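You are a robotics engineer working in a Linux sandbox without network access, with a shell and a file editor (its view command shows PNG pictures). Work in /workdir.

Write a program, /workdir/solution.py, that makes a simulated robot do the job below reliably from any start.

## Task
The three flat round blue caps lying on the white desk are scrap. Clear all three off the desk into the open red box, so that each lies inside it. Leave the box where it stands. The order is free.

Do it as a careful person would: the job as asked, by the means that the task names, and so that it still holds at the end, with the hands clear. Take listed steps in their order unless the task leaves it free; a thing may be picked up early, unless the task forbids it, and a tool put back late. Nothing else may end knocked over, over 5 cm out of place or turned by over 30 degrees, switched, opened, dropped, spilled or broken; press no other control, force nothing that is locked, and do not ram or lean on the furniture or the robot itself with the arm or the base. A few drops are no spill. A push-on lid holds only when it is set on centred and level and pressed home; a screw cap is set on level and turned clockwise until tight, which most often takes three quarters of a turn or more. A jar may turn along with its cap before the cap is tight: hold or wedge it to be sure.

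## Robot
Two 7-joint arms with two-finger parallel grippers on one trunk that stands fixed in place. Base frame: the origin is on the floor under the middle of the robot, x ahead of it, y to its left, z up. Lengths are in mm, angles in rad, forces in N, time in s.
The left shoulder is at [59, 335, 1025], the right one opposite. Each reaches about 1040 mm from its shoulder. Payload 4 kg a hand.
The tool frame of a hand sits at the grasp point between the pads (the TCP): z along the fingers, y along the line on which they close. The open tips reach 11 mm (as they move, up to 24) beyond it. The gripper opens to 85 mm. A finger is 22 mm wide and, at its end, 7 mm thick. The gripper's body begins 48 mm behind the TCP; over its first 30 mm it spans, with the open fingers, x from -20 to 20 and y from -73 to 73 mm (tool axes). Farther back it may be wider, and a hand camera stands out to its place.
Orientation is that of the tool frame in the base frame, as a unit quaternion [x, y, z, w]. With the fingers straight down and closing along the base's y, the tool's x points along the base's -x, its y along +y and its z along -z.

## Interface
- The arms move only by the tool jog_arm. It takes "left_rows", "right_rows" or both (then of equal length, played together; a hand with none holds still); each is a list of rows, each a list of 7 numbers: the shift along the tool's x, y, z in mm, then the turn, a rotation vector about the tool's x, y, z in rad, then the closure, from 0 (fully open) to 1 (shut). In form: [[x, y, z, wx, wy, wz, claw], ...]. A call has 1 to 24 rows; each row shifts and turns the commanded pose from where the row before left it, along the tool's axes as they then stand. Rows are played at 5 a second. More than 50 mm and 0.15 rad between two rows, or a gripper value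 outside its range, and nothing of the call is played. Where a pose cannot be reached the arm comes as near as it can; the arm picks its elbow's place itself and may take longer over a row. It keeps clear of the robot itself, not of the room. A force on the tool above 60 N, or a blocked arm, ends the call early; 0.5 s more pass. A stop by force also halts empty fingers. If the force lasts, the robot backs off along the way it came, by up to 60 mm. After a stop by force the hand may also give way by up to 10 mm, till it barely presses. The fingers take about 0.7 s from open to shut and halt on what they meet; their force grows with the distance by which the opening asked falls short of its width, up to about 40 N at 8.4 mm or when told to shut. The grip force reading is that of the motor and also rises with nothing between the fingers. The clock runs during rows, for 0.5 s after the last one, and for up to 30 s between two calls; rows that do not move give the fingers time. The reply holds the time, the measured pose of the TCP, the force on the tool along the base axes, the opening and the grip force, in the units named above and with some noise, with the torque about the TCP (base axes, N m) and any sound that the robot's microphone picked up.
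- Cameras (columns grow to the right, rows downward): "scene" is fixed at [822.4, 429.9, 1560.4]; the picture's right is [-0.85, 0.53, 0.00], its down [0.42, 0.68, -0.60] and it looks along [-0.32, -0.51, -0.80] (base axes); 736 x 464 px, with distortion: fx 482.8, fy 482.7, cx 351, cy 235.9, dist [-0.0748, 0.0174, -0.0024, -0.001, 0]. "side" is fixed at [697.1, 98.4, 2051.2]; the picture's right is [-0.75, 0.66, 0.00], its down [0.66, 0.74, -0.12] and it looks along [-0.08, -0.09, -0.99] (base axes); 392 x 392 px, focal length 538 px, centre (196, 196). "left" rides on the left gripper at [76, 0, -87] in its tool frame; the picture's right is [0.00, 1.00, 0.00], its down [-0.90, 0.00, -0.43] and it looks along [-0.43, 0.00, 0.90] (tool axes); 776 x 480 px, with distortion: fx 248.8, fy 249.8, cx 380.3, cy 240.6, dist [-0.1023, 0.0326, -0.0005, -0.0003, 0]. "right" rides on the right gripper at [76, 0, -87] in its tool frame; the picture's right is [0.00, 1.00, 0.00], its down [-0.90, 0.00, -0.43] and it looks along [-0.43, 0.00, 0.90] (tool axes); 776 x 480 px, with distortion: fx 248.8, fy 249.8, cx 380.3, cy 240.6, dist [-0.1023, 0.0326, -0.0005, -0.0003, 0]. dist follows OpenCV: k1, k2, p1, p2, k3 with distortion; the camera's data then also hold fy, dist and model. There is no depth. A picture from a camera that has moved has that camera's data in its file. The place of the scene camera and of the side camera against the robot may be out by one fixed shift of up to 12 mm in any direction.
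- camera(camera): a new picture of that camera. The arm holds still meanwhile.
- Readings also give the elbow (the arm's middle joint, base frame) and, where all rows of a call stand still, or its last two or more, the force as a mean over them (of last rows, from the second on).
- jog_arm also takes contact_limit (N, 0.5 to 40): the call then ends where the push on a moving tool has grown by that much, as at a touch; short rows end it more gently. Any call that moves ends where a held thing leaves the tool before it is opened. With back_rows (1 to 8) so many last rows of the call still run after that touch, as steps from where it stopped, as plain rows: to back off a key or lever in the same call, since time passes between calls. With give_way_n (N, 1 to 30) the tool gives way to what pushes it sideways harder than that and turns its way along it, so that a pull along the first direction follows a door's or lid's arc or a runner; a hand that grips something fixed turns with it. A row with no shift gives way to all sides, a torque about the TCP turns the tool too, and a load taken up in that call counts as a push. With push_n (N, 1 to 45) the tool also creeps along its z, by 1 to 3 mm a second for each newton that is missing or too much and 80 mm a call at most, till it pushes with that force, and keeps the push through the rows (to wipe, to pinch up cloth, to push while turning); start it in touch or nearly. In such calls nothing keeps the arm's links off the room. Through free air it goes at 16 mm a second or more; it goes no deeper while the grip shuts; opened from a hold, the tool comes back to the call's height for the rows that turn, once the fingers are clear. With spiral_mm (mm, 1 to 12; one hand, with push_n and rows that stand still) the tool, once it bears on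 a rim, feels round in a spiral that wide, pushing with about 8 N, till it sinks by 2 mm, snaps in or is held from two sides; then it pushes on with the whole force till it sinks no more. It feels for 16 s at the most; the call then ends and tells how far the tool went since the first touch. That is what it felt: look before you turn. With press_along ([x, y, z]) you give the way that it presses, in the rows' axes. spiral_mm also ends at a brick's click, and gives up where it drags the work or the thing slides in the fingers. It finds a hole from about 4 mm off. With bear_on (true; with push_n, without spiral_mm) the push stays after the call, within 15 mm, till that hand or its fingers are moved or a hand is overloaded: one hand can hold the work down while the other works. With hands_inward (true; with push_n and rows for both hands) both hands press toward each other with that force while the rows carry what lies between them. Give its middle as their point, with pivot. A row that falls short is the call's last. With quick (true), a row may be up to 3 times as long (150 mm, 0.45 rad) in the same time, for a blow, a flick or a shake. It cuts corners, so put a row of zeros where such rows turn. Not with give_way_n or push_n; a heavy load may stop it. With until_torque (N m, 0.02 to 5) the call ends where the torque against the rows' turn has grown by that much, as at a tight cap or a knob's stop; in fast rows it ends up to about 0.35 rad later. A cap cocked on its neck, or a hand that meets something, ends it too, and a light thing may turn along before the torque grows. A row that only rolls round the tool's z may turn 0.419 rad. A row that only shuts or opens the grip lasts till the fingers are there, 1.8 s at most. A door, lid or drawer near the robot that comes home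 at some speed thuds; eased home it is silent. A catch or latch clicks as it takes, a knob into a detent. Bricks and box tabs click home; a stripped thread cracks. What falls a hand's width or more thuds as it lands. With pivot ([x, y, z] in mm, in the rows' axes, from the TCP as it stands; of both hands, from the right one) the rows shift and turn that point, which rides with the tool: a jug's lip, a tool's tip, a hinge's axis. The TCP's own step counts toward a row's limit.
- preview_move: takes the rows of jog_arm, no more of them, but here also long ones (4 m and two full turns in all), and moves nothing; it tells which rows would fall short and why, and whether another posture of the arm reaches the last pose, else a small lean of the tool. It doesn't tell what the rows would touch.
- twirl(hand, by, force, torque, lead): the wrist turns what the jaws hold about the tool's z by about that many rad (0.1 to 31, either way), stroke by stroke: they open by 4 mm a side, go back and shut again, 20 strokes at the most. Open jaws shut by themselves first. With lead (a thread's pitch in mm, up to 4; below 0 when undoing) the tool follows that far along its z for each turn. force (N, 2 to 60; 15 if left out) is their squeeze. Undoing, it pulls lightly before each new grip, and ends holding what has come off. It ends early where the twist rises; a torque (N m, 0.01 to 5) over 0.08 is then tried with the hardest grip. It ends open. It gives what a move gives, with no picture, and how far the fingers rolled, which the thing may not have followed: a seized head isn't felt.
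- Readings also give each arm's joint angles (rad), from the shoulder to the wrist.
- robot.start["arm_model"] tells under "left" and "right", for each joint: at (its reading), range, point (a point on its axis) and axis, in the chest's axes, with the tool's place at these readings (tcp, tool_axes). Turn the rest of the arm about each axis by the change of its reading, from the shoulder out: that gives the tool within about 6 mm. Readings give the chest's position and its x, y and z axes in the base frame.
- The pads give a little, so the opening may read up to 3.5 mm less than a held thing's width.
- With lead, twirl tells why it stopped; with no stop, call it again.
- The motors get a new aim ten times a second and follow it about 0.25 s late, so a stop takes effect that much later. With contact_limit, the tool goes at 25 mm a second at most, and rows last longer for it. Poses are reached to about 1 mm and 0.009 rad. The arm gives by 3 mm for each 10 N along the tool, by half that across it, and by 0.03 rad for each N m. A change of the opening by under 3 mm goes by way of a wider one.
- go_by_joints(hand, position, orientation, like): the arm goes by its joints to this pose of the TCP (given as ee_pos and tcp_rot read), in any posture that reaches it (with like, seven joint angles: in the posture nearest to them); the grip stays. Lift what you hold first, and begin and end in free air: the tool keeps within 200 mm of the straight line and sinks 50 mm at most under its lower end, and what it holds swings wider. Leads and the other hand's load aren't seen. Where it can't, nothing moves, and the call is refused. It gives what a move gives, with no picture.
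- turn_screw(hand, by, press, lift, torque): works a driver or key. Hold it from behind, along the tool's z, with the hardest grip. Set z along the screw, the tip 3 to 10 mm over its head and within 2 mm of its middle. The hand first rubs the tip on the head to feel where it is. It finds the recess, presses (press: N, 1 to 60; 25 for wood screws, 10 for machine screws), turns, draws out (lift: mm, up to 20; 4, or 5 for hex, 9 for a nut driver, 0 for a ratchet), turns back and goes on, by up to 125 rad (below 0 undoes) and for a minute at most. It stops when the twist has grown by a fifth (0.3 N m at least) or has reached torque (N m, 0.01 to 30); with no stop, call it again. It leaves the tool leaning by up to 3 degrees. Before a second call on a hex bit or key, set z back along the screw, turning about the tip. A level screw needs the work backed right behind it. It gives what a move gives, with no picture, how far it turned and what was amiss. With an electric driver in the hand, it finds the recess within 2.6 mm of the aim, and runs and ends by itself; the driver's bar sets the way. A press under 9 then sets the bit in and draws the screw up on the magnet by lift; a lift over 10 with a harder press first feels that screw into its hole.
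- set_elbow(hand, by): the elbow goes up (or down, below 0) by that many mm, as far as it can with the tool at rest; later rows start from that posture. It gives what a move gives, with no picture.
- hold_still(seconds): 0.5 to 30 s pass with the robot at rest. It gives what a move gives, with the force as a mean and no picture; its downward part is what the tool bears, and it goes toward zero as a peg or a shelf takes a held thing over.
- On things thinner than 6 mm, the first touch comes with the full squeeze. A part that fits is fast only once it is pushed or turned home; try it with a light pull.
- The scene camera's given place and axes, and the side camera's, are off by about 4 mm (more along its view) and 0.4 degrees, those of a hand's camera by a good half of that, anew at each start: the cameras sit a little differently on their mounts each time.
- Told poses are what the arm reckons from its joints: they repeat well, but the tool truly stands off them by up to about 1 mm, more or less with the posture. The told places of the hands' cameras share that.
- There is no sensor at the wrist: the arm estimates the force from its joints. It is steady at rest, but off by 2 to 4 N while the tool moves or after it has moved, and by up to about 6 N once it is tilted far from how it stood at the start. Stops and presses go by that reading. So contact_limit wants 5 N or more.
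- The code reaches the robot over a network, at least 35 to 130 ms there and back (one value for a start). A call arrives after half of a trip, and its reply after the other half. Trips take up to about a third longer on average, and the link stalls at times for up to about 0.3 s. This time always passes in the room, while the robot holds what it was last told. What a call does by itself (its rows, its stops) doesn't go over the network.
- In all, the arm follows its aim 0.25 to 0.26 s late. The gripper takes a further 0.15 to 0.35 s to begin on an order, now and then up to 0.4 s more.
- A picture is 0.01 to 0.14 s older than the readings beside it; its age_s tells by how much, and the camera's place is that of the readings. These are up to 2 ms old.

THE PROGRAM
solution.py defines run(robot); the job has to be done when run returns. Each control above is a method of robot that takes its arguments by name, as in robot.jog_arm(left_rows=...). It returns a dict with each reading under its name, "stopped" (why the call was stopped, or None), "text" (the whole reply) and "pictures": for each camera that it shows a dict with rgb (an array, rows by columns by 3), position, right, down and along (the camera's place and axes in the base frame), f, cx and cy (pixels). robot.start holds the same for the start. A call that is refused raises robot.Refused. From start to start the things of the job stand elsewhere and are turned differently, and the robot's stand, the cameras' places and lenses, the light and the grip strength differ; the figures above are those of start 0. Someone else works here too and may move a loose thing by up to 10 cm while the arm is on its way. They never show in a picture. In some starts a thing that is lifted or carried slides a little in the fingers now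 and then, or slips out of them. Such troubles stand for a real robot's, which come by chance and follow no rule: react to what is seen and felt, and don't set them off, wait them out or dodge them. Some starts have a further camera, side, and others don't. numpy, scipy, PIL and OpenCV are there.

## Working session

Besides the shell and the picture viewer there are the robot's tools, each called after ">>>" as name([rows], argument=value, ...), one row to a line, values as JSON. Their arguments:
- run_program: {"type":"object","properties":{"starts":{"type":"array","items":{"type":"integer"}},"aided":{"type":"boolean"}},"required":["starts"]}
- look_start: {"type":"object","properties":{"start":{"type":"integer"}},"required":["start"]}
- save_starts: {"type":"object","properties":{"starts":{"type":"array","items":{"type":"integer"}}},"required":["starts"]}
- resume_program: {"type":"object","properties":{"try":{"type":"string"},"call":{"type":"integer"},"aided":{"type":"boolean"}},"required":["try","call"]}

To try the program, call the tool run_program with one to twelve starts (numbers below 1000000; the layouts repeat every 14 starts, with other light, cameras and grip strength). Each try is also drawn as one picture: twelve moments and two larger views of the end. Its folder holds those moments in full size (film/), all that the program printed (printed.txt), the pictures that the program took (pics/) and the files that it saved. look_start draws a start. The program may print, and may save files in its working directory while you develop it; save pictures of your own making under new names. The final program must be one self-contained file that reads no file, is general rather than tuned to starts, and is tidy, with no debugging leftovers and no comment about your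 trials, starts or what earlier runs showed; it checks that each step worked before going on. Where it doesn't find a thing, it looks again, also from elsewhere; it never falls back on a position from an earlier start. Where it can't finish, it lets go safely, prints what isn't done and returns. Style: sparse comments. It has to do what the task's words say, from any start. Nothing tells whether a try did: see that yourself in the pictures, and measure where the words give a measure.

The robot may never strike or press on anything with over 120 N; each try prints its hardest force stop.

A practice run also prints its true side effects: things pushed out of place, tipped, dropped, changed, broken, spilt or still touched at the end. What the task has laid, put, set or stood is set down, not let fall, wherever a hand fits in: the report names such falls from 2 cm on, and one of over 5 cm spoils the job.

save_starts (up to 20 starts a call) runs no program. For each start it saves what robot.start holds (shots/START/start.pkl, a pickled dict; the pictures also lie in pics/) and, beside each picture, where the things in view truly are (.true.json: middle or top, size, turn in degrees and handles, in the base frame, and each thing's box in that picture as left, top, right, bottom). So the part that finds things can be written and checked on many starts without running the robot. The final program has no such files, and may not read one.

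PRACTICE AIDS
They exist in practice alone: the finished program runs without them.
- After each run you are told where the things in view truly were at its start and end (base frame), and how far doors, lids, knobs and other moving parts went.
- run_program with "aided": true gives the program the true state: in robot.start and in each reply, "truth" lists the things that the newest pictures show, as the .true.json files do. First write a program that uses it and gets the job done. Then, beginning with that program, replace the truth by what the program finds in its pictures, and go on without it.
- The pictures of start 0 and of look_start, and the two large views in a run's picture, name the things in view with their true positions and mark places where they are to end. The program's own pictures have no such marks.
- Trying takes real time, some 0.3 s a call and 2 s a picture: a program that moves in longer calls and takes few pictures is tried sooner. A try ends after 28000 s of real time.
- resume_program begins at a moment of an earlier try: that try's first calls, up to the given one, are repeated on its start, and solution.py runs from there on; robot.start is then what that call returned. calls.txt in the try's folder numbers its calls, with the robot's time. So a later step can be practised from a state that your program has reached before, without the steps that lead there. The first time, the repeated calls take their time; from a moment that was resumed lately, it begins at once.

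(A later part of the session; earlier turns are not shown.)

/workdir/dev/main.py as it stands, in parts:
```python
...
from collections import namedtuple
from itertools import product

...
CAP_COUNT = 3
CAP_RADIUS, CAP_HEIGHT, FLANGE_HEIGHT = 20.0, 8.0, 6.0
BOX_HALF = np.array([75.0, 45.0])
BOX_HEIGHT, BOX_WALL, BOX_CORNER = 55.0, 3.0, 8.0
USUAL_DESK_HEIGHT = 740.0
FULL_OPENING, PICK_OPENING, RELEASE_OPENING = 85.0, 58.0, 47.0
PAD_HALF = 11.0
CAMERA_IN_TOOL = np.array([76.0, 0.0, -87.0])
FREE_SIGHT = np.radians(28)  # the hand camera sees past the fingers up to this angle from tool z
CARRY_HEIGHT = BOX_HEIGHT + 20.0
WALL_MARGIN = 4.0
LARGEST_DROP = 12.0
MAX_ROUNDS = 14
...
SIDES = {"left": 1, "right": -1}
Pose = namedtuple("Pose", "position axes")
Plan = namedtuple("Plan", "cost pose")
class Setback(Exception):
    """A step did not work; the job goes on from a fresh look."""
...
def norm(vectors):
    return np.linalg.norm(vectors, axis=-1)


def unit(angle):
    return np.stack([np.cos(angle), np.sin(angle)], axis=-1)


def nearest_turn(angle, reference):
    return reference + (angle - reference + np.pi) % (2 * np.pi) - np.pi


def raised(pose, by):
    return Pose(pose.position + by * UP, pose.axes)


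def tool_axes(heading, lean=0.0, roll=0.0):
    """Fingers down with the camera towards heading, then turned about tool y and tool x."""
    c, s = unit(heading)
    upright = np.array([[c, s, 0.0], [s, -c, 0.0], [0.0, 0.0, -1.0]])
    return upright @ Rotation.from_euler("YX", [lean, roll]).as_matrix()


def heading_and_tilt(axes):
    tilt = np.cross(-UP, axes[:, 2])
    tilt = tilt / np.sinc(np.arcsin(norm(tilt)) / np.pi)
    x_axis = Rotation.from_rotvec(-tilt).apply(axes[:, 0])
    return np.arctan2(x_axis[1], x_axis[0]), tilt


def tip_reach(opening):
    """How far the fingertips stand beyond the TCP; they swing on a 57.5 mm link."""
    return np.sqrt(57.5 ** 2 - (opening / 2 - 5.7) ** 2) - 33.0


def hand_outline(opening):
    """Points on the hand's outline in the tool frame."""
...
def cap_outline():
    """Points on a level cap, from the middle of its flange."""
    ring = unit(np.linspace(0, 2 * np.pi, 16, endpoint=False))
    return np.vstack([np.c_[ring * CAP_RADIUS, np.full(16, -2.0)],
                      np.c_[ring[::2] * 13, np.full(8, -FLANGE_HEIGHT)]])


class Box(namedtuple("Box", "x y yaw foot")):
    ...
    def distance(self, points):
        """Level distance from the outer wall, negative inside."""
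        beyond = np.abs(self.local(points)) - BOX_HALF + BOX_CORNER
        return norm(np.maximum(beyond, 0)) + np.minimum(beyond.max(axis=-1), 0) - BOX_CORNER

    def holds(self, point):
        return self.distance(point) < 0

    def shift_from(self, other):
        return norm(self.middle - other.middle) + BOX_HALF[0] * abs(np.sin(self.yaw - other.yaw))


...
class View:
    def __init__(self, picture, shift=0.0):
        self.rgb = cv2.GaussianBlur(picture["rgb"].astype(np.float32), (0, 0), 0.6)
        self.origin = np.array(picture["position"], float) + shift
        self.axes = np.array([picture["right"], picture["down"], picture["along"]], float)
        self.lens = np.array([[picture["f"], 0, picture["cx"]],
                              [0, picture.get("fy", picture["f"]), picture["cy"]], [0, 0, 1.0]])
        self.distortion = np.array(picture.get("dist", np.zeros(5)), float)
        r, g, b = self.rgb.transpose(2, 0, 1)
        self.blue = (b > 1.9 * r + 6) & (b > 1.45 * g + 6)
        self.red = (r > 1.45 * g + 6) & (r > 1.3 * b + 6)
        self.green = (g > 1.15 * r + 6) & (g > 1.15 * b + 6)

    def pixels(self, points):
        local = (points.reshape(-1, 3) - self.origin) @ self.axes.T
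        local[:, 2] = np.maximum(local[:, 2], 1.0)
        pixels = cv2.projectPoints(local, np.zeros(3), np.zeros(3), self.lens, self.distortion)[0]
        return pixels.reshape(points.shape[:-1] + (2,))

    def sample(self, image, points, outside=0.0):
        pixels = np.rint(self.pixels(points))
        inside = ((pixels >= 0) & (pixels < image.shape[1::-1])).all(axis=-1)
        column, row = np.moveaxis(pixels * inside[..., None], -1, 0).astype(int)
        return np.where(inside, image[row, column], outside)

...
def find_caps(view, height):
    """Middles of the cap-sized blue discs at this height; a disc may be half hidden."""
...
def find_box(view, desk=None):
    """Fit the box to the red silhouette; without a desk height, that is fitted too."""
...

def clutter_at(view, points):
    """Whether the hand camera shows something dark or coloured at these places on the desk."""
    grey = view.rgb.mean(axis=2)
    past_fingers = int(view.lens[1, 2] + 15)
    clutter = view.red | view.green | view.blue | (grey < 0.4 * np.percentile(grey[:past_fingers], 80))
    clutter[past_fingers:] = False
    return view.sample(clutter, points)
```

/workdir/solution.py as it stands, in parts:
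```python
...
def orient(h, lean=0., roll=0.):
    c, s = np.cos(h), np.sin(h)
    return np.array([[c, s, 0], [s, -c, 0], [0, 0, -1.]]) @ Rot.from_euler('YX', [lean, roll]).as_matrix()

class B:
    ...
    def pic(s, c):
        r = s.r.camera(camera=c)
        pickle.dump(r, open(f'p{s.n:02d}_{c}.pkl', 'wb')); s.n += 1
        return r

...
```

View /workdir/dev/a.png

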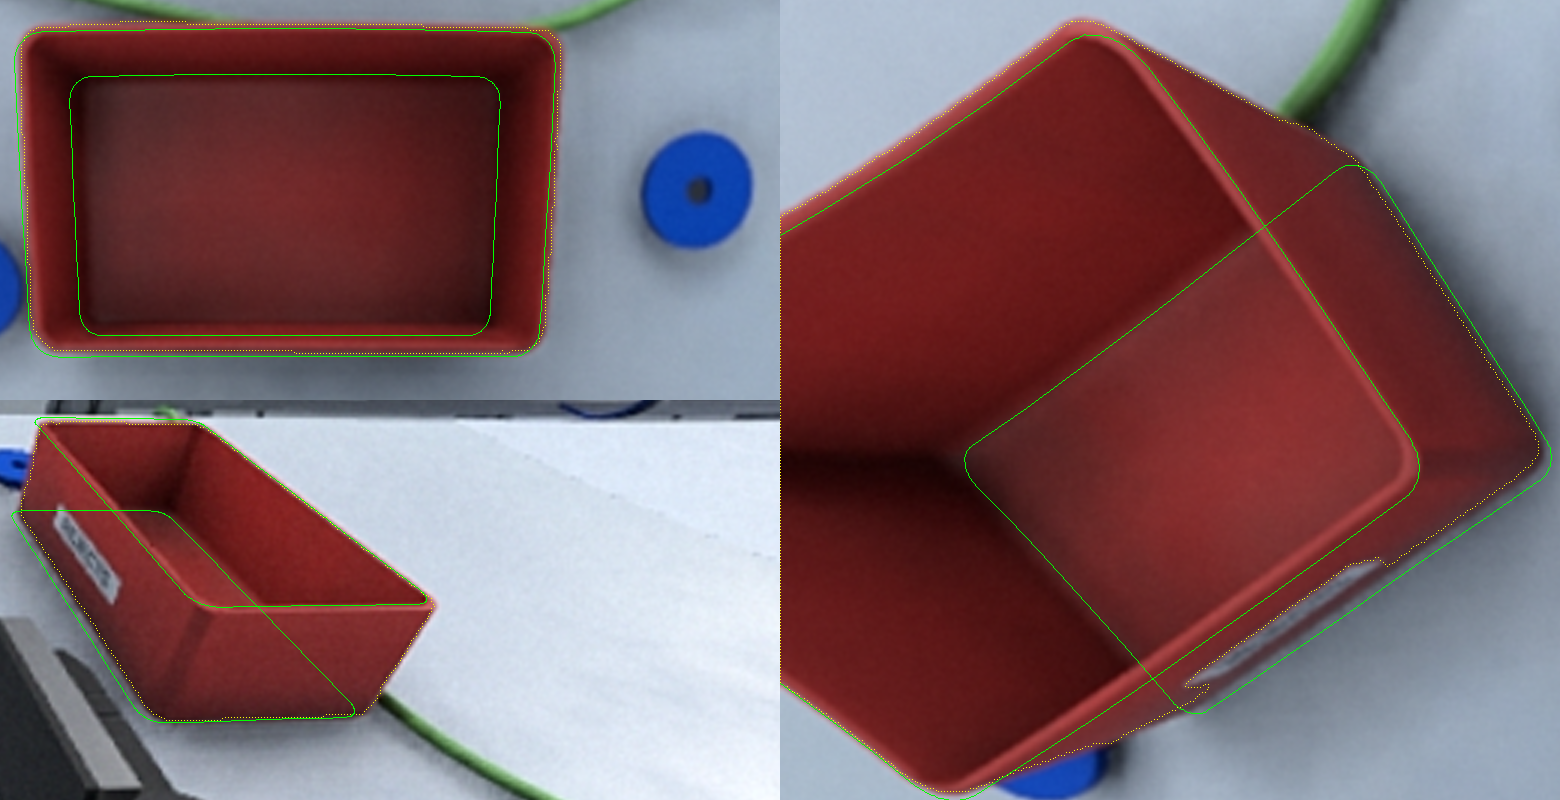

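```bash
cd /workdir; python3 - <<'EOF'
s=open('dev/main.py').read()
s=s.replace("self.red = (r > 1.45 * g + 6) & (r > 1.3 * b + 6)","self.red = (r > 1.3 * g + 6) & (r > 1.15 * b + 6)")
s+='''
# Planning

class Hold(namedtuple("Hold", "offset axes")):
    """Where the middle of a held cap's flange is and how the cap lies, in the tool frame."""

    @classmethod
    def for_pick(cls, axes):
        """The grip with the lowest fingertip corner just off the desk and the flange well on the pads."""
        slope = axes[2, 0]
        tcp_height = 0.8 - tip_reach(2 * CAP_RADIUS) * axes[2, 2] + PAD_HALF * abs(slope)
        x = -8.0 * slope
        return cls(np.array([x, 0.0, (FLANGE_HEIGHT - tcp_height - x * slope) / axes[2, 2]]), axes.T)

    def pose_at(self, middle, axes):
        return Pose(middle - axes @ self.offset, axes)


def plan_pick(arm, cap, others, box, view=None):
    """The reachable grip that keeps the hand clearest of everything else, as upright as may be."""
    outline = hand_outline(PICK_OPENING)
    footprint = np.array(list(product((-14, -7, 0, 7, 14), (-50, -43, -36, -29, 29, 36, 43, 50))))
    middle = np.append(cap, box.foot + FLANGE_HEIGHT)
    plans = []
    for turn in np.radians(np.arange(-120, 121, 10)):
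        heading = arm.bearing(cap) + turn
        crowding = 0.0
        if view is not None:
            crowding = clutter_at(view, middle + footprint @ tool_axes(heading)[:, :2].T).mean()
        for lean in np.radians(np.arange(-20, 31, 2.5)):
            axes = tool_axes(heading, lean)
            pose = Hold.for_pick(axes).pose_at(middle, axes)
            if not (arm.reaches(pose) and arm.reaches(raised(pose, CARRY_HEIGHT))):
                continue
            points = pose.position + outline @ axes.T
            height = points[:, 2] - box.foot
            gaps = [np.hypot(np.maximum(box.distance(points), 0), np.maximum(height - BOX_HEIGHT, 0))]
            gaps += [np.hypot(np.maximum(norm(points[:, :2] - other) - CAP_RADIUS, 0),
                              2 * np.maximum(height - CAP_HEIGHT, 0)) for other in others]
            gap = np.min(gaps)
            cost = (max(0, 16 - gap) + 8 * max(0, 6 - gap) + 80 * crowding
                    + 10 * abs(lean) + 40 * lean ** 2 + 1.5 * abs(turn))
            if gap > 1:
                plans.append(Plan(cost, pose))
    return min(plans, key=lambda plan: plan.cost, default=None)


def plan_place(arm, hold, box, inside, still_to_come, margin=WALL_MARGIN):
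    """The pose that lowers the held cap nearest to a free part of the floor and leaves room for the rest."""
    spots = np.array(list(product(np.arange(-48, 49, 4.0), np.arange(-18, 19, 3.0))))
    places = box.middle + spots @ box.axes
    floor = box.foot + BOX_WALL
    inside = np.reshape(inside, (-1, 2))
    outline = np.vstack([hand_outline(RELEASE_OPENING) - hold.offset, cap_outline() @ hold.axes.T])
    costs, poses = np.full(len(spots), np.inf), [None] * len(spots)

    bearing = arm.bearing(box.middle)
    headings = [nearest_turn(box.yaw + side + skew, bearing)
                for side in (-np.pi / 2, np.pi / 2) for skew in np.radians((-15, 0, 15))]
    for heading, lean, roll in product([h for h in headings if abs(h - bearing) < np.radians(130)],
                                       np.radians(np.arange(-10, 31, 5)), np.radians(np.arange(-25, 26, 5))):
        axes = tool_axes(heading, lean, roll)
        points = outline @ axes.T
        local = points[:, :2] @ box.axes.T
        over_rim = (np.abs(spots[:, None] + local) > BOX_HALF - BOX_WALL - margin).any(axis=-1)
        ground = np.where(over_rim, box.foot + BOX_HEIGHT + margin, floor + 0.5)
        low = points[:, 2] < points[:, 2].min() + CAP_HEIGHT + 2
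        for other in box.local(inside):
            over_cap = norm(spots[:, None] + local[low] - other) < CAP_RADIUS + 1.5
            ground[:, low] = np.maximum(ground[:, low], over_cap * (floor + CAP_HEIGHT + 1))
        height = (ground - points[:, 2]).max(axis=1)
        drop = height - floor - FLANGE_HEIGHT
        slant = np.arccos(min(1.0, (axes @ hold.axes)[2, 2]))
        cost = drop + 5 * np.maximum(drop - LARGEST_DROP, 0) + 8 * slant
        pose = hold.pose_at(np.c_[places, height], axes)
        usable = (drop < 30) & arm.reaches(pose) & arm.reaches(raised(pose, CARRY_HEIGHT))
        for i in np.flatnonzero(usable & (cost < costs)):
            costs[i], poses[i] = cost[i], Pose(pose.position[i], axes)

    usable = np.flatnonzero(np.isfinite(costs))
    if not len(usable):
        return None

    def overlap(a, b):
        return 2 * np.maximum(2 * CAP_RADIUS + 4 - norm(a[:, None] - b), 0)

    costs = costs[usable] + overlap(places[usable], inside).sum(axis=1)
    mutual = overlap(places[usable], places[usable])
    later = np.zeros(len(usable))
    if still_to_come == 1:
        later = (mutual + costs).min(axis=1)
    elif still_to_come > 1:
        later = np.array([(row[:, None] + row + mutual).min() for row in mutual + costs])
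    best = (costs + 0.9 * later).argmin()
    return Plan(costs[best] + 0.9 * later[best], poses[usable[best]])


# Motion

class Arm:
    def __init__(self, job, name):
        self.job, self.name, self.side = job, name, SIDES[name]
        joints = np.array(job.state["arm_model"][name]["point"])
        self.shoulder = np.array(job.state["chest position"]) + joints[1]
        self.span = 0.975 * (norm(joints[3] - joints[1]) + norm(joints[5] - joints[3]))
        self.hand_length = norm(job.state["arm_model"][name]["tcp"] - joints[5])
        self.opening = FULL_OPENING
        self.camera_error = 0.0
        self.parked = False

    @property
    def pose(self):
        state = self.job.state
        return Pose(np.array(state[self.name + "_ee_pos"], float),
                    Rotation.from_quat(state[self.name + "_tcp_rot"]).as_matrix())

    @property
    def width(self):
        return self.job.state[self.name + "_gripper_width"]

    @property
    def gripping(self):
        return self.opening == 0 and self.width > 2.5

    def bearing(self, point):
        return np.arctan2(point[1] - self.shoulder[1], point[0] - self.shoulder[0])

    def reaches(self, pose):
        return norm(pose.position - self.hand_length * pose.axes[:, 2] - self.shoulder) < self.span

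    def play(self, steps, **options):
        """Play the steps; returns why they were stopped, if they were."""
        rows = [[*map(float, step), 1.0 - self.opening / FULL_OPENING] for step in steps]
        for first in range(0, len(rows), 24):
            reply = self.job.robot.jog_arm(**{self.name + "_rows": rows[first:first + 24]}, **options)
            self.job.state.update(reply)
            if reply["stopped"]:
                return reply["stopped"]
        return None

    def glide(self, goal, step, **options):
        """Go straight to the goal, turning the way that keeps the last joint within its range."""
        start = self.pose
        heading, tilt = heading_and_tilt(start.axes)
        end_heading, end_tilt = heading_and_tilt(goal.axes)
        wrist = self.job.state[self.name + "_joint angles"][6]
        heading = nearest_turn(heading, self.bearing(start.position) - self.side * wrist)
        end_heading = nearest_turn(end_heading, self.bearing(goal.position))
        travel = goal.position - start.position
        count = int(max(norm(travel) / step, np.hypot(end_heading - heading, norm(end_tilt - tilt)) / 0.13)) + 1
        path = [Rotation.from_rotvec(t).as_matrix() @ tool_axes(h) for h, t in
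                zip(np.linspace(heading, end_heading, count + 1), np.linspace(tilt, end_tilt, count + 1))]
        self.parked = False
        return self.play([[*(a.T @ travel / count), *Rotation.from_matrix(a.T @ b).as_rotvec()]
                          for a, b in zip(path, path[1:])], **options)

    def move(self, goal, step=35.0):
        for _ in range(2):
            held = self.gripping
            stopped = self.glide(goal, step)
            if held and not self.gripping:
                raise Setback("the cap slipped out of the fingers")
            if not stopped and norm(self.pose.position - goal.position) < 3.5:
                return
        raise Setback(f"the {self.name} hand did not get where it was sent ({stopped or 'out of reach'})")

    def feel_down(self, goal, step, limit):
        """Go down to the goal or to the first touch; returns how far above the goal it ended."""
        self.glide(goal, step, contact_limit=limit)
        return self.pose.position[2] - goal.position[2]

    def set_opening(self, opening):
        self.opening = opening
        self.play(np.zeros((2, 6)))

    def lowest_point(self, pose):
        return (pose.position + hand_outline(RELEASE_OPENING) @ pose.axes.T)[:, 2].min()

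    def with_tips_at(self, pose, height):
        return raised(pose, height - self.lowest_point(pose))

    def viewpoint(self, point, desk, height, room):
        """Fingertips at this height over the desk, camera over the point with room to spare past the fingers."""
        heading = self.bearing(point)
        for lean in np.radians(np.arange(0, 36, 2.5)):
            axes = tool_axes(heading, lean)
            pose = self.with_tips_at(Pose(np.zeros(3), axes), desk + height)
            camera = pose.position + axes @ CAMERA_IN_TOOL
            back = max(0.0, room - (camera[2] - desk) * np.tan(FREE_SIGHT - lean))
            pose.position[:2] = point - back * unit(heading) - camera[:2]
            if self.reaches(pose):
                return pose
        return None

    def park(self):
        if not self.parked:
            self.move(Pose(self.shoulder + (330.0, 0.0, 30.0), tool_axes(0.0)), step=45.0)
            self.parked = True

    def look(self):
        picture = self.job.robot.camera(camera=self.name)["pictures"][self.name]
        return View(picture, shift=-self.camera_error * self.pose.axes[:, 1])


# The job

class Job:
    def __init__(self, robot):
        self.robot = robot
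        self.state = dict(robot.start)
        self.fixed_cameras = [name for name in robot.start["pictures"] if name not in SIDES]
        self.arms = [Arm(self, name) for name in SIDES]
        self.arm = self.arms[0]
        self.box = None
        self.desk = None
        self.desk_felt = False
        self.pick_pose = None
        self.misses = []

    def use(self, arm):
        for other in self.arms:
            if other is not arm:
                other.park()
        self.arm = arm

    def fixed_views(self):
        return [View(self.robot.camera(camera=name)["pictures"][name]) for name in self.fixed_cameras]

    def caps_in(self, view, box=None):
        """The caps that this view shows on the desk and in the box."""
        box = box or self.box
        on_desk, in_box = [], []
        for cap in find_caps(view, box.foot + FLANGE_HEIGHT):
            if box.holds(cap):
                depth = view.origin[2] - box.foot - FLANGE_HEIGHT
                in_box.append(cap + (view.origin[:2] - cap) * BOX_WALL / depth)
            elif norm(cap - box.middle) < 550 and lies_on_white(view, cap, box.foot):
                on_desk.append(cap)
        return on_desk, in_box

    def view_from_above(self, point, height, room):
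        """A picture from over the point by the arm in use; None if it cannot get there."""
        pose = self.arm.viewpoint(point, self.desk, height, room)
        if pose is None:
            return None
        self.arm.move(pose, step=25.0 if self.arm.gripping else 40.0)
        return self.arm.look()

    def update_box(self, view):
        box = find_box(view, self.desk)
        if box is not None:
            self.box = box
        return box is not None

    def arm_over(self, point, height, room):
        """Keep the arm in use if it can look at the point, else change to the other."""
        if self.arm.viewpoint(point, self.desk, height, room) is None:
            self.use(min(self.arms, key=lambda arm: norm(point - arm.shoulder[:2])))

    def locate_box(self):
        """Find the box roughly from afar, then closely with a hand camera; this gives the desk's height."""
        for arm in self.arms:
            arm.park()
        guesses = [box for box in map(find_box, self.fixed_views()) if box is not None]
        guesses += [Box(self.arm.shoulder[0] + 600, y, 0.0, USUAL_DESK_HEIGHT + 100) for y in (0, 250, -250)]
        for guess in guesses:
            self.use(min(self.arms, key=lambda arm: norm(guess.middle - arm.shoulder[:2])))
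            for _ in range(3):
                self.desk = guess.foot
                view = self.view_from_above(guess.middle, 150.0, 110.0)
                box = view and find_box(view)
                if not box:
                    break
                if norm(box.middle - guess.middle) < 50 and abs(box.foot - guess.foot) < 40:
                    self.box, self.desk = box, box.foot
                    return
                guess = box
        raise Setback("the red box was not found")

    def survey(self):
        """Look into the box and over the desk, from more places until all caps are accounted for."""
        self.arm_over(self.box.middle, 150.0, 110.0)
        view = self.view_from_above(self.box.middle, 150.0, 110.0)
        if view is None or not self.update_box(view):
            self.locate_box()
            view = self.arm.look()
        on_desk, in_box = self.caps_in(view)
        for view, box in self.further_views():
            seen = self.caps_in(view, box)[0]
            on_desk += [cap for cap in seen if all(norm(cap - known) > 30 for known in on_desk)]
            if len(on_desk) + len(in_box) >= CAP_COUNT:
                break
        return on_desk, in_box

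    def further_views(self):
        """Views with the box as each of them places it."""
        for view in self.fixed_views():
            yield view, self.box
        for offset in ((-130, 0), (-80, 170), (-80, -170), (80, 0), (-80, -380), (-80, 380)):
            point = self.box.middle + offset
            self.arm_over(point, 220.0, 130.0)
            view = self.view_from_above(point, 220.0, 130.0)
            if view is not None:
                yield view, self.box
        self.arm.park()
        for view in self.fixed_views():
            yield view, self.box

    def choose(self, on_desk, in_box):
        """The cap and the arm for which picking and placing go best."""
        options = []
        for arm, cap in product(self.arms, on_desk):
            pick = plan_pick(arm, cap, [other for other in on_desk if other is not cap], self.box)
            if pick is None:
                continue
            place = plan_place(arm, Hold.for_pick(pick.pose.axes), self.box, in_box, len(on_desk) - 1)
            if place is not None:
                failed = sum(norm(cap - place) < 25 and arm is by for place, by in self.misses)
                options.append((pick.cost + place.cost + 4 * (arm is not self.arm) + 15 * failed, arm, cap))
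        if not options:
            raise Setback("no cap that is left can be gripped and brought to the box")
        return min(options, key=lambda option: option[0])[1:]

    def sight_cap(self, view, expected, within):
        seen = self.caps_in(view)[0]
        cap = min(seen, key=lambda cap: norm(cap - expected), default=None)
        if cap is None or norm(cap - expected) > within:
            raise Setback("the cap is no longer where it was seen")
        return cap, [other for other in seen if other is not cap]

    def pick(self, cap, on_desk):
        arm = self.arm
        arm.opening = PICK_OPENING
        view = self.view_from_above(cap, CARRY_HEIGHT + 35, 65.0)
        if view is None:
            raise Setback("the cap is out of reach")
        unseen = [other for other in on_desk if other is not cap]
        cap, others = self.sight_cap(view, cap, 35)
        others += [other for other in unseen if all(norm(other - seen) > 30 for seen in others + [cap])]
        self.update_box(view)
        plan = plan_pick(arm, cap, others, self.box, view)
        if plan is None:
            raise Setback("there is no room for the fingers round the cap")
        axes, planned_box = plan.pose.axes, self.box
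        hold = Hold.for_pick(axes)

        def grip_pose(above):
            return hold.pose_at(np.append(cap, self.desk + FLANGE_HEIGHT + above), axes)

        arm.move(grip_pose(CARRY_HEIGHT))
        view = arm.look()
        cap, _ = self.sight_cap(view, cap, 8)
        if self.update_box(view) and self.box.shift_from(planned_box) > 12:
            raise Setback("the box has been moved")
        if arm.feel_down(grip_pose(14.0), 6.0, 10.0) > 4:
            raise Setback("the hand met something on its way down to the cap")
        cap, _ = self.sight_cap(arm.look(), cap, 6)
        arm.move(grip_pose(4.0 if self.desk_felt else 9.0))

        # The tips swing out as they shut, so the touch with open fingers lies below the grip pose.
        swing = -axes[2, 2] * (tip_reach(2 * CAP_RADIUS) - tip_reach(PICK_OPENING)) + 0.8
        depth = 6.0 if self.desk_felt else 10.0
        short = arm.feel_down(grip_pose(-swing - depth), 1.0, 7.0)
        if short < 1.5 or (self.desk_felt and short - depth > 3):
            raise Setback("the fingertips did not meet the desk where expected")
        cap, _ = self.sight_cap(arm.look(), cap, 5)
        self.desk, self.desk_felt = self.desk + short - depth, True
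        self.box = self.box._replace(foot=self.desk)

        arm.move(grip_pose(0.0))
        self.pick_pose = arm.pose
        arm.set_opening(0.0)
        if not CAP_RADIUS < arm.width < 2 * CAP_RADIUS + 4:
            self.pick_pose = None
            arm.set_opening(PICK_OPENING)
            raise Setback("the fingers did not close on the cap")
        self.measure_camera_error(cap)
        arm.move(grip_pose(CARRY_HEIGHT), step=15.0)
        return hold

    def measure_camera_error(self, cap):
        """A gripped cap lies midway between the pads, which shows the camera's sideways error."""
        pose = self.arm.pose
        for seen in find_caps(self.arm.look(), self.desk + FLANGE_HEIGHT):
            if norm(seen - cap) < 10:
                self.arm.camera_error += (seen - pose.position[:2]) @ pose.axes[:2, 1]

    def checked_hold(self, view, hold):
        """The hold as the hand camera shows it now, since the cap may have slid."""
        pose = self.arm.pose
        view = view.seen_from(pose.position + pose.axes @ hold.offset, pose.axes @ hold.axes)
        for seen in find_caps(view, 0.0):
            if norm(seen) < 14:
                return hold._replace(offset=hold.offset + (hold.axes[:, :2] @ seen) * (1, 0, 1))
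        return hold

    def place(self, hold, still_to_come):
        arm, margin = self.arm, WALL_MARGIN
        for _ in range(5):
            view = self.view_from_above(self.box.middle, CARRY_HEIGHT + 10, 90.0)
            if view is None or not self.update_box(view):
                self.refind_box()
                continue
            held = self.checked_hold(view, hold)
            plan = plan_place(arm, held, self.box, self.caps_in(view)[1], still_to_come, margin)
            if plan is None:
                raise Setback("this arm cannot reach into the box")
            planned_box = self.box
            hover = arm.with_tips_at(plan.pose, self.desk + CARRY_HEIGHT)
            arm.move(hover, step=20.0)
            view = arm.look()
            if not self.update_box(view) or self.box.shift_from(planned_box) > 4:
                continue
            if norm(self.checked_hold(view, hold).offset - held.offset) > 2.5:
                continue
            short = arm.feel_down(raised(plan.pose, 10.0), 6.0, 8.0) + 10.0
            if arm.gripping and short < 12:
                short = arm.feel_down(plan.pose, 1.5, 7.0)
            if not arm.gripping:
                raise Setback("the cap slipped out of the fingers")
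            if short < (4 if margin == WALL_MARGIN else 18):
                self.let_go()
                return
            arm.move(hover, step=15.0)
            margin = WALL_MARGIN + 2
        raise Setback("the cap could not be lowered into the box")

    def refind_box(self):
        for view in self.fixed_views():
            if self.update_box(view):
                return
        view = self.view_from_above(self.box.middle, 240.0, 150.0)
        if view is None or not self.update_box(view):
            raise Setback("the red box is no longer to be seen")

    def let_go(self):
        arm = self.arm
        arm.set_opening(RELEASE_OPENING)
        if arm.width < RELEASE_OPENING - 4:
            arm.set_opening(RELEASE_OPENING)
        self.pick_pose = None
        self.rise()

    def rise(self):
        arm = self.arm
        goal = arm.with_tips_at(arm.pose, self.desk + CARRY_HEIGHT)
        if goal.position[2] > arm.pose.position[2] + 2:
            arm.move(goal, step=15.0)

    def recover(self):
        """Bring the hand up clear of everything; a cap still held goes back to where it was taken."""
        arm = self.arm
        if self.desk is None:
            return
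        self.rise()
        if arm.gripping and self.pick_pose is not None:
            arm.move(raised(self.pick_pose, CARRY_HEIGHT), step=25.0)
            arm.feel_down(self.pick_pose, 3.0, 8.0)
            self.let_go()
        self.pick_pose = None
        arm.opening = PICK_OPENING

    def clear_desk(self):
        """Returns what is left undone, or None."""
        undone = "the caps could not be looked for"
        for _ in range(MAX_ROUNDS):
            try:
                self.recover()
                if self.box is None:
                    self.locate_box()
                on_desk, in_box = self.survey()
                if not on_desk and len(in_box) >= CAP_COUNT:
                    return None
                undone = f"{len(in_box)} of {CAP_COUNT} caps seen in the box, {len(on_desk)} on the desk"
                if not on_desk:
                    return undone
                arm, cap = self.choose(on_desk, in_box)
                self.use(arm)
                self.misses.append((cap, arm))
                self.place(self.pick(cap, on_desk), len(on_desk) - 1)
            except (Setback, self.robot.Refused) as trouble:
                print("Setback:", trouble)
        return undone

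    def withdraw(self):
        try:
            self.recover()
            self.arm.park()
        except (Setback, self.robot.Refused) as trouble:
            print("The hand could not be withdrawn:", trouble)


def run(robot):
    job = Job(robot)
    undone = job.clear_desk()
    job.withdraw()
    print(f"Not done: {undone}." if undone else "All three caps lie in the box.")
'''
s=s.replace('''    def pixels(self, points):''','''    def seen_from(self, origin, axes):
        """The same picture with the camera's place given in another frame."""
        view = copy(self)
        view.origin, view.axes = (self.origin - origin) @ axes, self.axes @ axes
        return view

    def pixels(self, points):''')
s=s.replace("from itertools import product","from copy import copy\nfrom itertools import product")
s=s.replace('''def clutter_at(''','''def lies_on_white(view, cap, desk):
    """Whether much of what borders on the cap is the light desk, or the box standing before it."""
    grey = view.rgb.mean(axis=2)
    light = (grey > 0.45 * np.percentile(grey, 95)) & ~view.blue
    ring = cap + (CAP_RADIUS + 12) * unit(np.linspace(0, 2 * np.pi, 36))
    border = np.c_[ring, np.full(len(ring), desk)]
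    return view.sample(light | view.red, border).mean() > 0.5


def clutter_at(''')
open('dev/main.py','w').write(s)
EOF
cat > dev/t3.py <<'EOF'
import sys,pickle,json,time,numpy as np
sys.path.insert(0,'dev')
from main import *
class R: Refused=KeyError
for i in range(14):
    s=pickle.load(open(f'shots/{i}/start.pkl','rb'))
    T={}
    for c in s['pictures']:
        for th in json.load(open(f'shots/{i}/pics/000_{c}.true.json'))['things']: T[th['name']]=th
    tb=T['reject box']; tc=[np.array(t['centre'][:2]) for n,t in T.items() if 'cap' in n]
    r=R(); r.start=s; j=Job(r); j.box=Box(*tb['centre'][:2],np.radians(tb['yaw']),760.); j.desk=760.
    line=[]
    for c,p in s['pictures'].items():
        v=View(p); b=find_box(v)
        line.append(f"{c} {None if b is None else round(b.foot-760)} {[round(float(norm(np.array(tc)-k).min())) for k in j.caps_in(v)[0]]}")
    print(i,' | '.join(line))
    inside=[]
    while tc:
        t0=time.time()
        arm,cap=j.choose(tc,inside); j.arm=arm
        tc=[c for c in tc if c is not cap]
        pk=plan_pick(arm,cap,tc,j.box); h=Hold.for_pick(pk.pose.axes)
        pl=plan_place(arm,h,j.box,inside,len(tc))
        m=pl.pose.position+pl.pose.axes@h.offset; inside.append(m[:2])
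        hd,t=heading_and_tilt(pk.pose.axes); hd2,t2=heading_and_tilt(pl.pose.axes)
        sl=np.degrees(np.arccos(min(1,(pl.pose.axes@h.axes)[2,2])))
        print(f"    {arm.name:5} pick c={pk.cost:.0f} h={np.degrees(hd):.0f} lean={np.degrees(norm(t)):.0f} place c={pl.cost:.0f} uv={np.round(j.box.local(m))} drop={m[2]-769:.1f} h={np.degrees(hd2):.0f} tilt={np.degrees(norm(t2)):.0f} slant={sl:.0f} dmin={min([norm(m[:2]-k) for k in inside[:-1]],default=99):.0f} t={time.time()-t0:.1f}")
EOF
python3 dev/t3.py
```

```text
0 scene -6 [11, 14, 14] | right None [3, 4, 7] | left None [2, 2, 3] | side -10 [6, 6, 7]
    left  pick c=1 h=-36 lean=2 place c=42 uv=[-28.  15.] drop=8.5 h=18 tilt=31 slant=29 dmin=99 t=7.0
    left  pick c=2 h=-84 lean=3 place c=39 uv=[ 8. -9.] drop=8.3 h=-0 tilt=11 slant=9 dmin=43 t=5.1
    right pick c=5 h=39 lean=12 place c=51 uv=[16. 18.] drop=12.8 h=-1 tilt=30 slant=18 dmin=28 t=3.5
1 scene -23 [17, 19, 20] | right -13 [1, 3, 562, 3] | left -17 [1, 2] | side -14 [5, 4, 4]
    left  pick c=3 h=-43 lean=10 place c=16 uv=[ -0. -18.] drop=0.5 h=4 tilt=10 slant=0 dmin=99 t=7.7
    left  pick c=0 h=-30 lean=0 place c=22 uv=[-28.  18.] drop=8.3 h=5 tilt=16 slant=16 dmin=46 t=4.4
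    right pick c=0 h=16 lean=0 place c=11 uv=[28. 18.] drop=9.0 h=4 tilt=15 slant=15 dmin=46 t=2.8
2 scene -2 [9, 9, 14] | right None [4, 3, 7] | left None [2, 3, 2] | side 2 [11, 12, 11]
    left  pick c=0 h=-19 lean=0 place c=31 uv=[ -0. -18.] drop=6.2 h=0 tilt=10 slant=10 dmin=99 t=5.4
    left  pick c=0 h=-44 lean=0 place c=26 uv=[28. 15.] drop=9.1 h=-1 tilt=18 slant=18 dmin=43 t=4.7
    right pick c=0 h=25 lean=0 place c=14 uv=[-32.  15.] drop=10.7 h=1 tilt=21 slant=21 dmin=46 t=3.7
3 scene -7 [6, 8, 9] | right -15 [1, 2, 3] | left None [3, 4, 3] | side -12 [7, 7, 7]
    right pick c=2 h=38 lean=7 place c=24 uv=[-16. -18.] drop=3.4 h=-13 tilt=16 slant=9 dmin=99 t=6.9
    right pick c=0 h=18 lean=0 place c=47 uv=[32. 12.] drop=11.2 h=-12 tilt=20 slant=20 dmin=57 t=6.4
    right pick c=0 h=30 lean=0 place c=37 uv=[-12.  12.] drop=9.1 h=-12 tilt=5 slant=5 dmin=30 t=3.3
4 scene -3 [6, 8, 9] | right -17 [4, 6, 9] | left None [4, 6, 5] | side -13 [1, 2, 2]
    left  pick c=1 h=-76 lean=0 place c=20 uv=[  8. -18.] drop=1.5 h=-90 tilt=0 slant=0 dmin=99 t=12.9
    left  pick c=1 h=-20 lean=2 place c=21 uv=[-16.  18.] drop=3.7 h=-90 tilt=11 slant=13 dmin=43 t=12.0
    left  pick c=7 h=-39 lean=17 place c=30 uv=[28. 18.] drop=13.5 h=-90 tilt=15 slant=23 dmin=41 t=4.9
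5 scene -10 [8, 8, 8] | right -14 [5, 5, 7] | left None [4, 4, 5] | side -7 [4, 6, 5]
    right pick c=7 h=38 lean=18 place c=17 uv=[ -0. -18.] drop=1.1 h=5 tilt=15 slant=3 dmin=99 t=6.9
    right pick c=0 h=29 lean=0 place c=26 uv=[28. 18.] drop=8.3 h=4 tilt=16 slant=16 dmin=46 t=7.1
    right pick c=0 h=38 lean=0 place c=18 uv=[-24.  15.] drop=9.8 h=5 tilt=10 slant=10 dmin=41 t=6.5
6 scene None [4, 3, 2] | right -20 [3, 2, 2] | left None [5, 6, 10] | side 2 [7, 7, 7]
    left  pick c=4 h=-37 lean=12 place c=32 uv=[ -0. -12.] drop=6.4 h=-0 tilt=11 slant=6 dmin=99 t=8.0
    left  pick c=0 h=-20 lean=0 place c=35 uv=[32. 18.] drop=12.2 h=-3 tilt=25 slant=25 dmin=44 t=5.4
    left  pick c=0 h=-20 lean=0 place c=20 uv=[-32.  15.] drop=11.2 h=19 tilt=33 slant=33 dmin=42 t=3.0
7 scene -11 [8, 7, 8] | right None [3, 4] | left None [2, 2, 1] | side -15 [7, 6, 8]
    left  pick c=2 h=-42 lean=7 place c=22 uv=[ -4. -18.] drop=1.9 h=1 tilt=7 slant=6 dmin=99 t=4.5
    left  pick c=0 h=-24 lean=0 place c=33 uv=[-32.  15.] drop=10.7 h=2 tilt=21 slant=21 dmin=43 t=3.5
    left  pick c=2 h=-88 lean=0 place c=22 uv=[24. 12.] drop=12.4 h=1 tilt=11 slant=11 dmin=41 t=2.2
8 scene -2 [23, 26, 24] | right None [2, 3, 1] | left None [2, 2, 2] | side -12 [3, 3, 3]
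    left  pick c=0 h=-39 lean=0 place c=30 uv=[  4. -18.] drop=6.2 h=0 tilt=10 slant=10 dmin=99 t=8.2
    left  pick c=0 h=-19 lean=0 place c=23 uv=[-20.  18.] drop=7.4 h=1 tilt=18 slant=18 dmin=43 t=5.2
    left  pick c=0 h=-37 lean=0 place c=27 uv=[32. 15.] drop=13.7 h=-1 tilt=21 slant=21 dmin=43 t=4.9
9 scene -7 [0, 3, 1] | right -7 [1, 3, 1] | left -12 [2, 4, 5] | side -10 [7, 7, 8]
    right pick c=0 h=29 lean=0 place c=21 uv=[-8. 18.] drop=1.6 h=-4 tilt=5 slant=5 dmin=99 t=8.3
    right pick c=1 h=54 lean=0 place c=19 uv=[ 16. -18.] drop=3.3 h=-4 tilt=7 slant=7 dmin=43 t=6.5
    right pick c=0 h=45 lean=0 place c=39 uv=[-24. -18.] drop=13.4 h=-4 tilt=10 slant=10 dmin=39 t=3.0
10 scene -4 [9, 8, 6, 371] | right -20 [3, 3, 3] | left None [1, 1, 2] | side -15 [11, 11, 11]
    left  pick c=0 h=-13 lean=0 place c=21 uv=[ 8. 18.] drop=1.6 h=-138 tilt=5 slant=5 dmin=99 t=9.4
    left  pick c=0 h=-34 lean=0 place c=19 uv=[-16. -18.] drop=3.3 h=-138 tilt=7 slant=7 dmin=43 t=10.2
    left  pick c=0 h=-44 lean=0 place c=39 uv=[ 24. -18.] drop=13.4 h=-138 tilt=10 slant=10 dmin=39 t=8.7
11 scene -17 [4, 2, 2] | right None [1, 1, 1] | left None [1, 2, 3] | side -13 [9, 9, 8]
    left  pick c=0 h=-36 lean=0 place c=24 uv=[-12. -18.] drop=1.5 h=0 tilt=0 slant=0 dmin=99 t=5.7
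    left  pick c=0 h=-17 lean=0 place c=26 uv=[12. 18.] drop=2.6 h=0 tilt=10 slant=10 dmin=43 t=7.4
    left  pick c=0 h=-16 lean=0 place c=50 uv=[ 24. -18.] drop=13.4 h=0 tilt=10 slant=10 dmin=36 t=5.0
12 scene -9 [3, 4, 2] | right -22 [521, 6, 5, 6] | left None [1, 2] | side -7 [11, 10, 12]
    left  pick c=2 h=-39 lean=7 place c=16 uv=[ 0. 18.] drop=1.1 h=0 tilt=5 slant=2 dmin=99 t=11.1
    left  pick c=0 h=-37 lean=0 place c=20 uv=[-28. -18.] drop=8.3 h=-1 tilt=16 slant=16 dmin=46 t=8.0
    left  pick c=0 h=-25 lean=0 place c=11 uv=[ 28. -18.] drop=9.0 h=0 tilt=15 slant=15 dmin=46 t=4.8
13 scene -11 [6, 6, 7] | right None [2, 3, 2] | left None [4, 4, 6] | side -4 [4, 4, 4]
    right pick c=1 h=39 lean=5 place c=26 uv=[16. 18.] drop=3.9 h=-8 tilt=16 slant=11 dmin=99 t=5.5
    left  pick c=5 h=-44 lean=15 place c=36 uv=[-16. -12.] drop=6.3 h=-7 tilt=11 slant=7 dmin=44 t=6.2
    right pick c=1 h=57 lean=0 place c=61 uv=[-20.  18.] drop=12.6 h=-7 tilt=11 slant=11 dmin=30 t=3.6
```

```bash
cd /workdir; cat > dev/t4.py <<'EOF'
import sys,pickle,json,time,glob,numpy as np
sys.path.insert(0,'dev')
from main import *
ims=[];good=[]
for d in sorted(glob.glob('shots/*')):
    s=pickle.load(open(f'{d}/start.pkl','rb'))
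    T={}
    for c in s['pictures']:
        for th in json.load(open(f'{d}/pics/000_{c}.true.json'))['things']: T[th['name']]=th
    tb=T['reject box']; tc=np.array([t['centre'][:2] for n,t in T.items() if 'cap' in n])
    for c,p in s['pictures'].items():
        v=View(p)
        for k in find_caps(v,766):
            px=v.pixels(np.array([[*k,766.]]))[0]
            ring=np.c_[k+12*unit(np.linspace(0,6.28,20)),np.full(20,766.)]
            col=[np.median(v.sample(v.rgb[...,i],ring)) for i in range(3)]
            if norm(tc-k).min()<40: good.append(col); continue
            if norm(k-tb['centre'][:2])>700: continue
            im=cv2.resize(cv2.getRectSubPix(p['rgb'],(60,60),tuple(px))[:,:,::-1],(180,180))
            cv2.putText(im,f'{d[6:]}{c[:2]} {int(k[0])},{int(k[1])} {lies_on_white(v,k,760)}',(0,12),0,.4,(0,255,255))
            cv2.putText(im,f'{np.int_(col)}',(0,174),0,.4,(0,255,255)); ims.append(im)
g=np.array(good); print(len(g),len(ims),np.percentile(g[:,0]/g[:,2],[0,50,90,100]),np.percentile(g[:,1]/g[:,2],[0,50,90,100]),np.percentile(g[:,2],[0,50,100]))
ims=ims[:24]; ims+=[np.zeros((180,180,3),np.uint8)]*(24-len(ims))
cv2.imwrite('dev/a.png',np.vstack([np.hstack(ims[j:j+8]) for j in (0,8,16)]))
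EOF
python3 dev/t4.py
cp runs/002_start0/solution.py dev/explore.py
python3 - <<'EOF'
s=open('dev/explore.py').read()
s=s[:s.index('def run')]+'''def run(robot):
    b = B(robot); A = np.array; d = np.radians
    b.move('right', A([430, -300, 1100.]), orient(d(180)))
    b.move('left', A([480, 200, 1050.]), orient(d(-90)))
    R = orient(d(-90))
    b.move('left', A([704, 137, 860.]), R, claw=1-40/85)
    b.move('left', A([704, 137, 825.]), R)
    b.move('left', A([704, 137, 788.]), R, step=1.6, contact_limit=6)
    b.pic('left')
    b.move('left', A([704, 137, 860.]), R)
    R = orient(0.)
    b.move('left', A([704, 137, 860.]), R)
    b.move('left', A([704, 137, 800.]), R)
    b.move('left', A([704, 137, 780.]), R, step=1., contact_limit=6)
    b.move('left', A([704, 137, 860.]), R)
'''
open('solution.py','w').write(s)
EOF
```

```text
235 33 [0.0391303  0.10889792 0.18468873 0.3015466 ] [0.35913968 0.39466798 0.44378286 0.49684647] [106.1408844 212.8939209 254.4730835]
```

>>> run_program(starts=[12], aided=true)

```text
start 12: the program ran to its end; ended at 25 s after 11 calls; force stops 0; side effects: none; picture: runs/003_start12/film.png
truly, at the start (base frame, mm): dispensed cylinder cap middle [619.0, -89.0, 764.0], turned -64.0 degrees; reject box middle [704.0, 137.0, 787.0], turned -90.0 degrees; stray cylinder cap middle [547.0, 105.0, 764.0], turned 16.0 degrees; cylinder cap middle [706.0, -17.0, 764.0], turned -44.0 degrees
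truly, at the end (base frame, mm): dispensed cylinder cap middle [619.0, -89.0, 764.0], turned -64.0 degrees; reject box middle [705.0, 136.0, 787.0], turned -90.0 degrees; stray cylinder cap middle [547.0, 105.0, 764.0], turned 16.0 degrees; cylinder cap middle [706.0, -17.0, 764.0], turned -44.0 degrees; network cable middle [810.0, 65.0, 750.0]; network plug middle [832.0, -204.0, 774.0], turned -94.0 degrees; thin piston middle [1037.0, 341.0, 831.0], turned -180.0 degrees; wide piston middle [1037.0, 372.0, 831.0], turned -180.0 degrees; thin piston middle [1062.0, 341.0, 831.0], turned -180.0 degrees; wide piston middle [1062.0, 372.0, 831.0], turned -180.0 degrees; thin piston middle [1087.0, 341.0, 831.0], turned -180.0 degrees; cap pusher middle [927.0, 525.0, 840.0], slid to 0.0 (shut 0.0, open 80.0)
truly, parts that move: cap pusher slides from 0 (shut) to 80 (open) mm: 0 at the start, 0 to 0 on the way, 0 at the end
right 2.1 [429.5, -299.7, 1099.8] [-0.3, 1.1, 2.5] 85.2 0.0 [-0.724, 0.271, -1.051, 1.511, 0.236, 1.494, 2.812] [135.0, -408.2, 1432.1] None []
   err [-0.5  0.3 -0.2] [0.    0.002 0.   ]
left 5.1 [479.7, 199.8, 1050.3] [0.4, 0.1, 0.5] 85.2 0.1 [0.213, 0.326, -0.117, 1.454, 0.035, 1.367, 1.241] [192.0, 307.2, 1423.9] None []
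   err [-0.3 -0.2  0.3] [ 0.004 -0.001 -0.001]
left 7.3 [705.3, 137.0, 860.9] [0.6, 0.9, -0.5] 39.6 0.1 [0.265, 1.056, -0.087, 0.717, 0.084, 1.372, 1.248] [415.0, 239.9, 1232.0] None []
   err [1.3 0.  0.9] [-0.001  0.004 -0.001]
left 8.8 [703.6, 137.6, 825.3] [0.6, -1.1, -0.9] 39.6 0.0 [0.258, 1.079, -0.091, 0.784, 0.084, 1.279, 1.246] [420.0, 240.9, 1224.0] None []
   err [-0.4  0.6  0.3] [-0.001 -0.001 -0.   ]
left 13.9 [705.1, 137.3, 796.1] [0.7, 0.2, 1.8] 39.6 0.0 [0.258, 1.114, -0.093, 0.803, 0.087, 1.225, 1.244] [426.0, 239.0, 1211.0] stopped in row 23 (left hand): the force on the tool changed by as much as was asked; the commanded pose now lies on the row's line, as far along as the tool got []
   err [1.1 0.3 8.1] [-0.001 -0.001 -0.   ]
left 15.0 [702.5, 137.2, 859.7] [0.3, -0.2, -1.3] 39.6 0.0 [0.258, 1.047, -0.098, 0.744, 0.086, 1.353, 1.246] [413.1, 242.0, 1236.0] None []
   err [-1.5  0.2 -0.3] [-0.001 -0.001 -0.   ]
left 18.7 [704.6, 137.1, 858.9] [0.5, -0.6, 0.0] 39.6 0.0 [0.342, 1.052, 0.178, 0.73, -0.161, 1.37, -0.222] [407.0, 212.0, 1232.0] None []
   err [ 0.6  0.1 -1.1] [0.004 0.002 0.   ]
left 19.7 [704.0, 137.3, 799.8] [1.0, 0.6, 0.1] 39.6 0.2 [0.349, 1.103, 0.173, 0.815, -0.161, 1.232, -0.218] [415.2, 206.0, 1214.0] None []
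   err [ 0.   0.3 -0.2] [-0.004 -0.004  0.   ]
left 24.2 [704.0, 137.1, 786.9] [1.4, 0.7, 0.1] 39.6 0.5 [0.349, 1.117, 0.171, 0.826, -0.161, 1.206, -0.216] [418.1, 205.9, 1208.9] stopped in row 20 (left hand): the force on the tool changed by as much as was asked; the commanded pose now lies on the row's line, as far along as the tool got []
   err [0.  0.1 6.9] [-0.002 -0.004  0.   ]
left 25.2 [703.9, 137.4, 860.5] [0.7, 0.1, -0.6] 39.6 0.0 [0.34, 1.047, 0.169, 0.733, -0.154, 1.37, -0.225] [406.0, 212.9, 1234.0] None []
   err [-0.1  0.4  0.5] [0.004 0.002 0.002]
```

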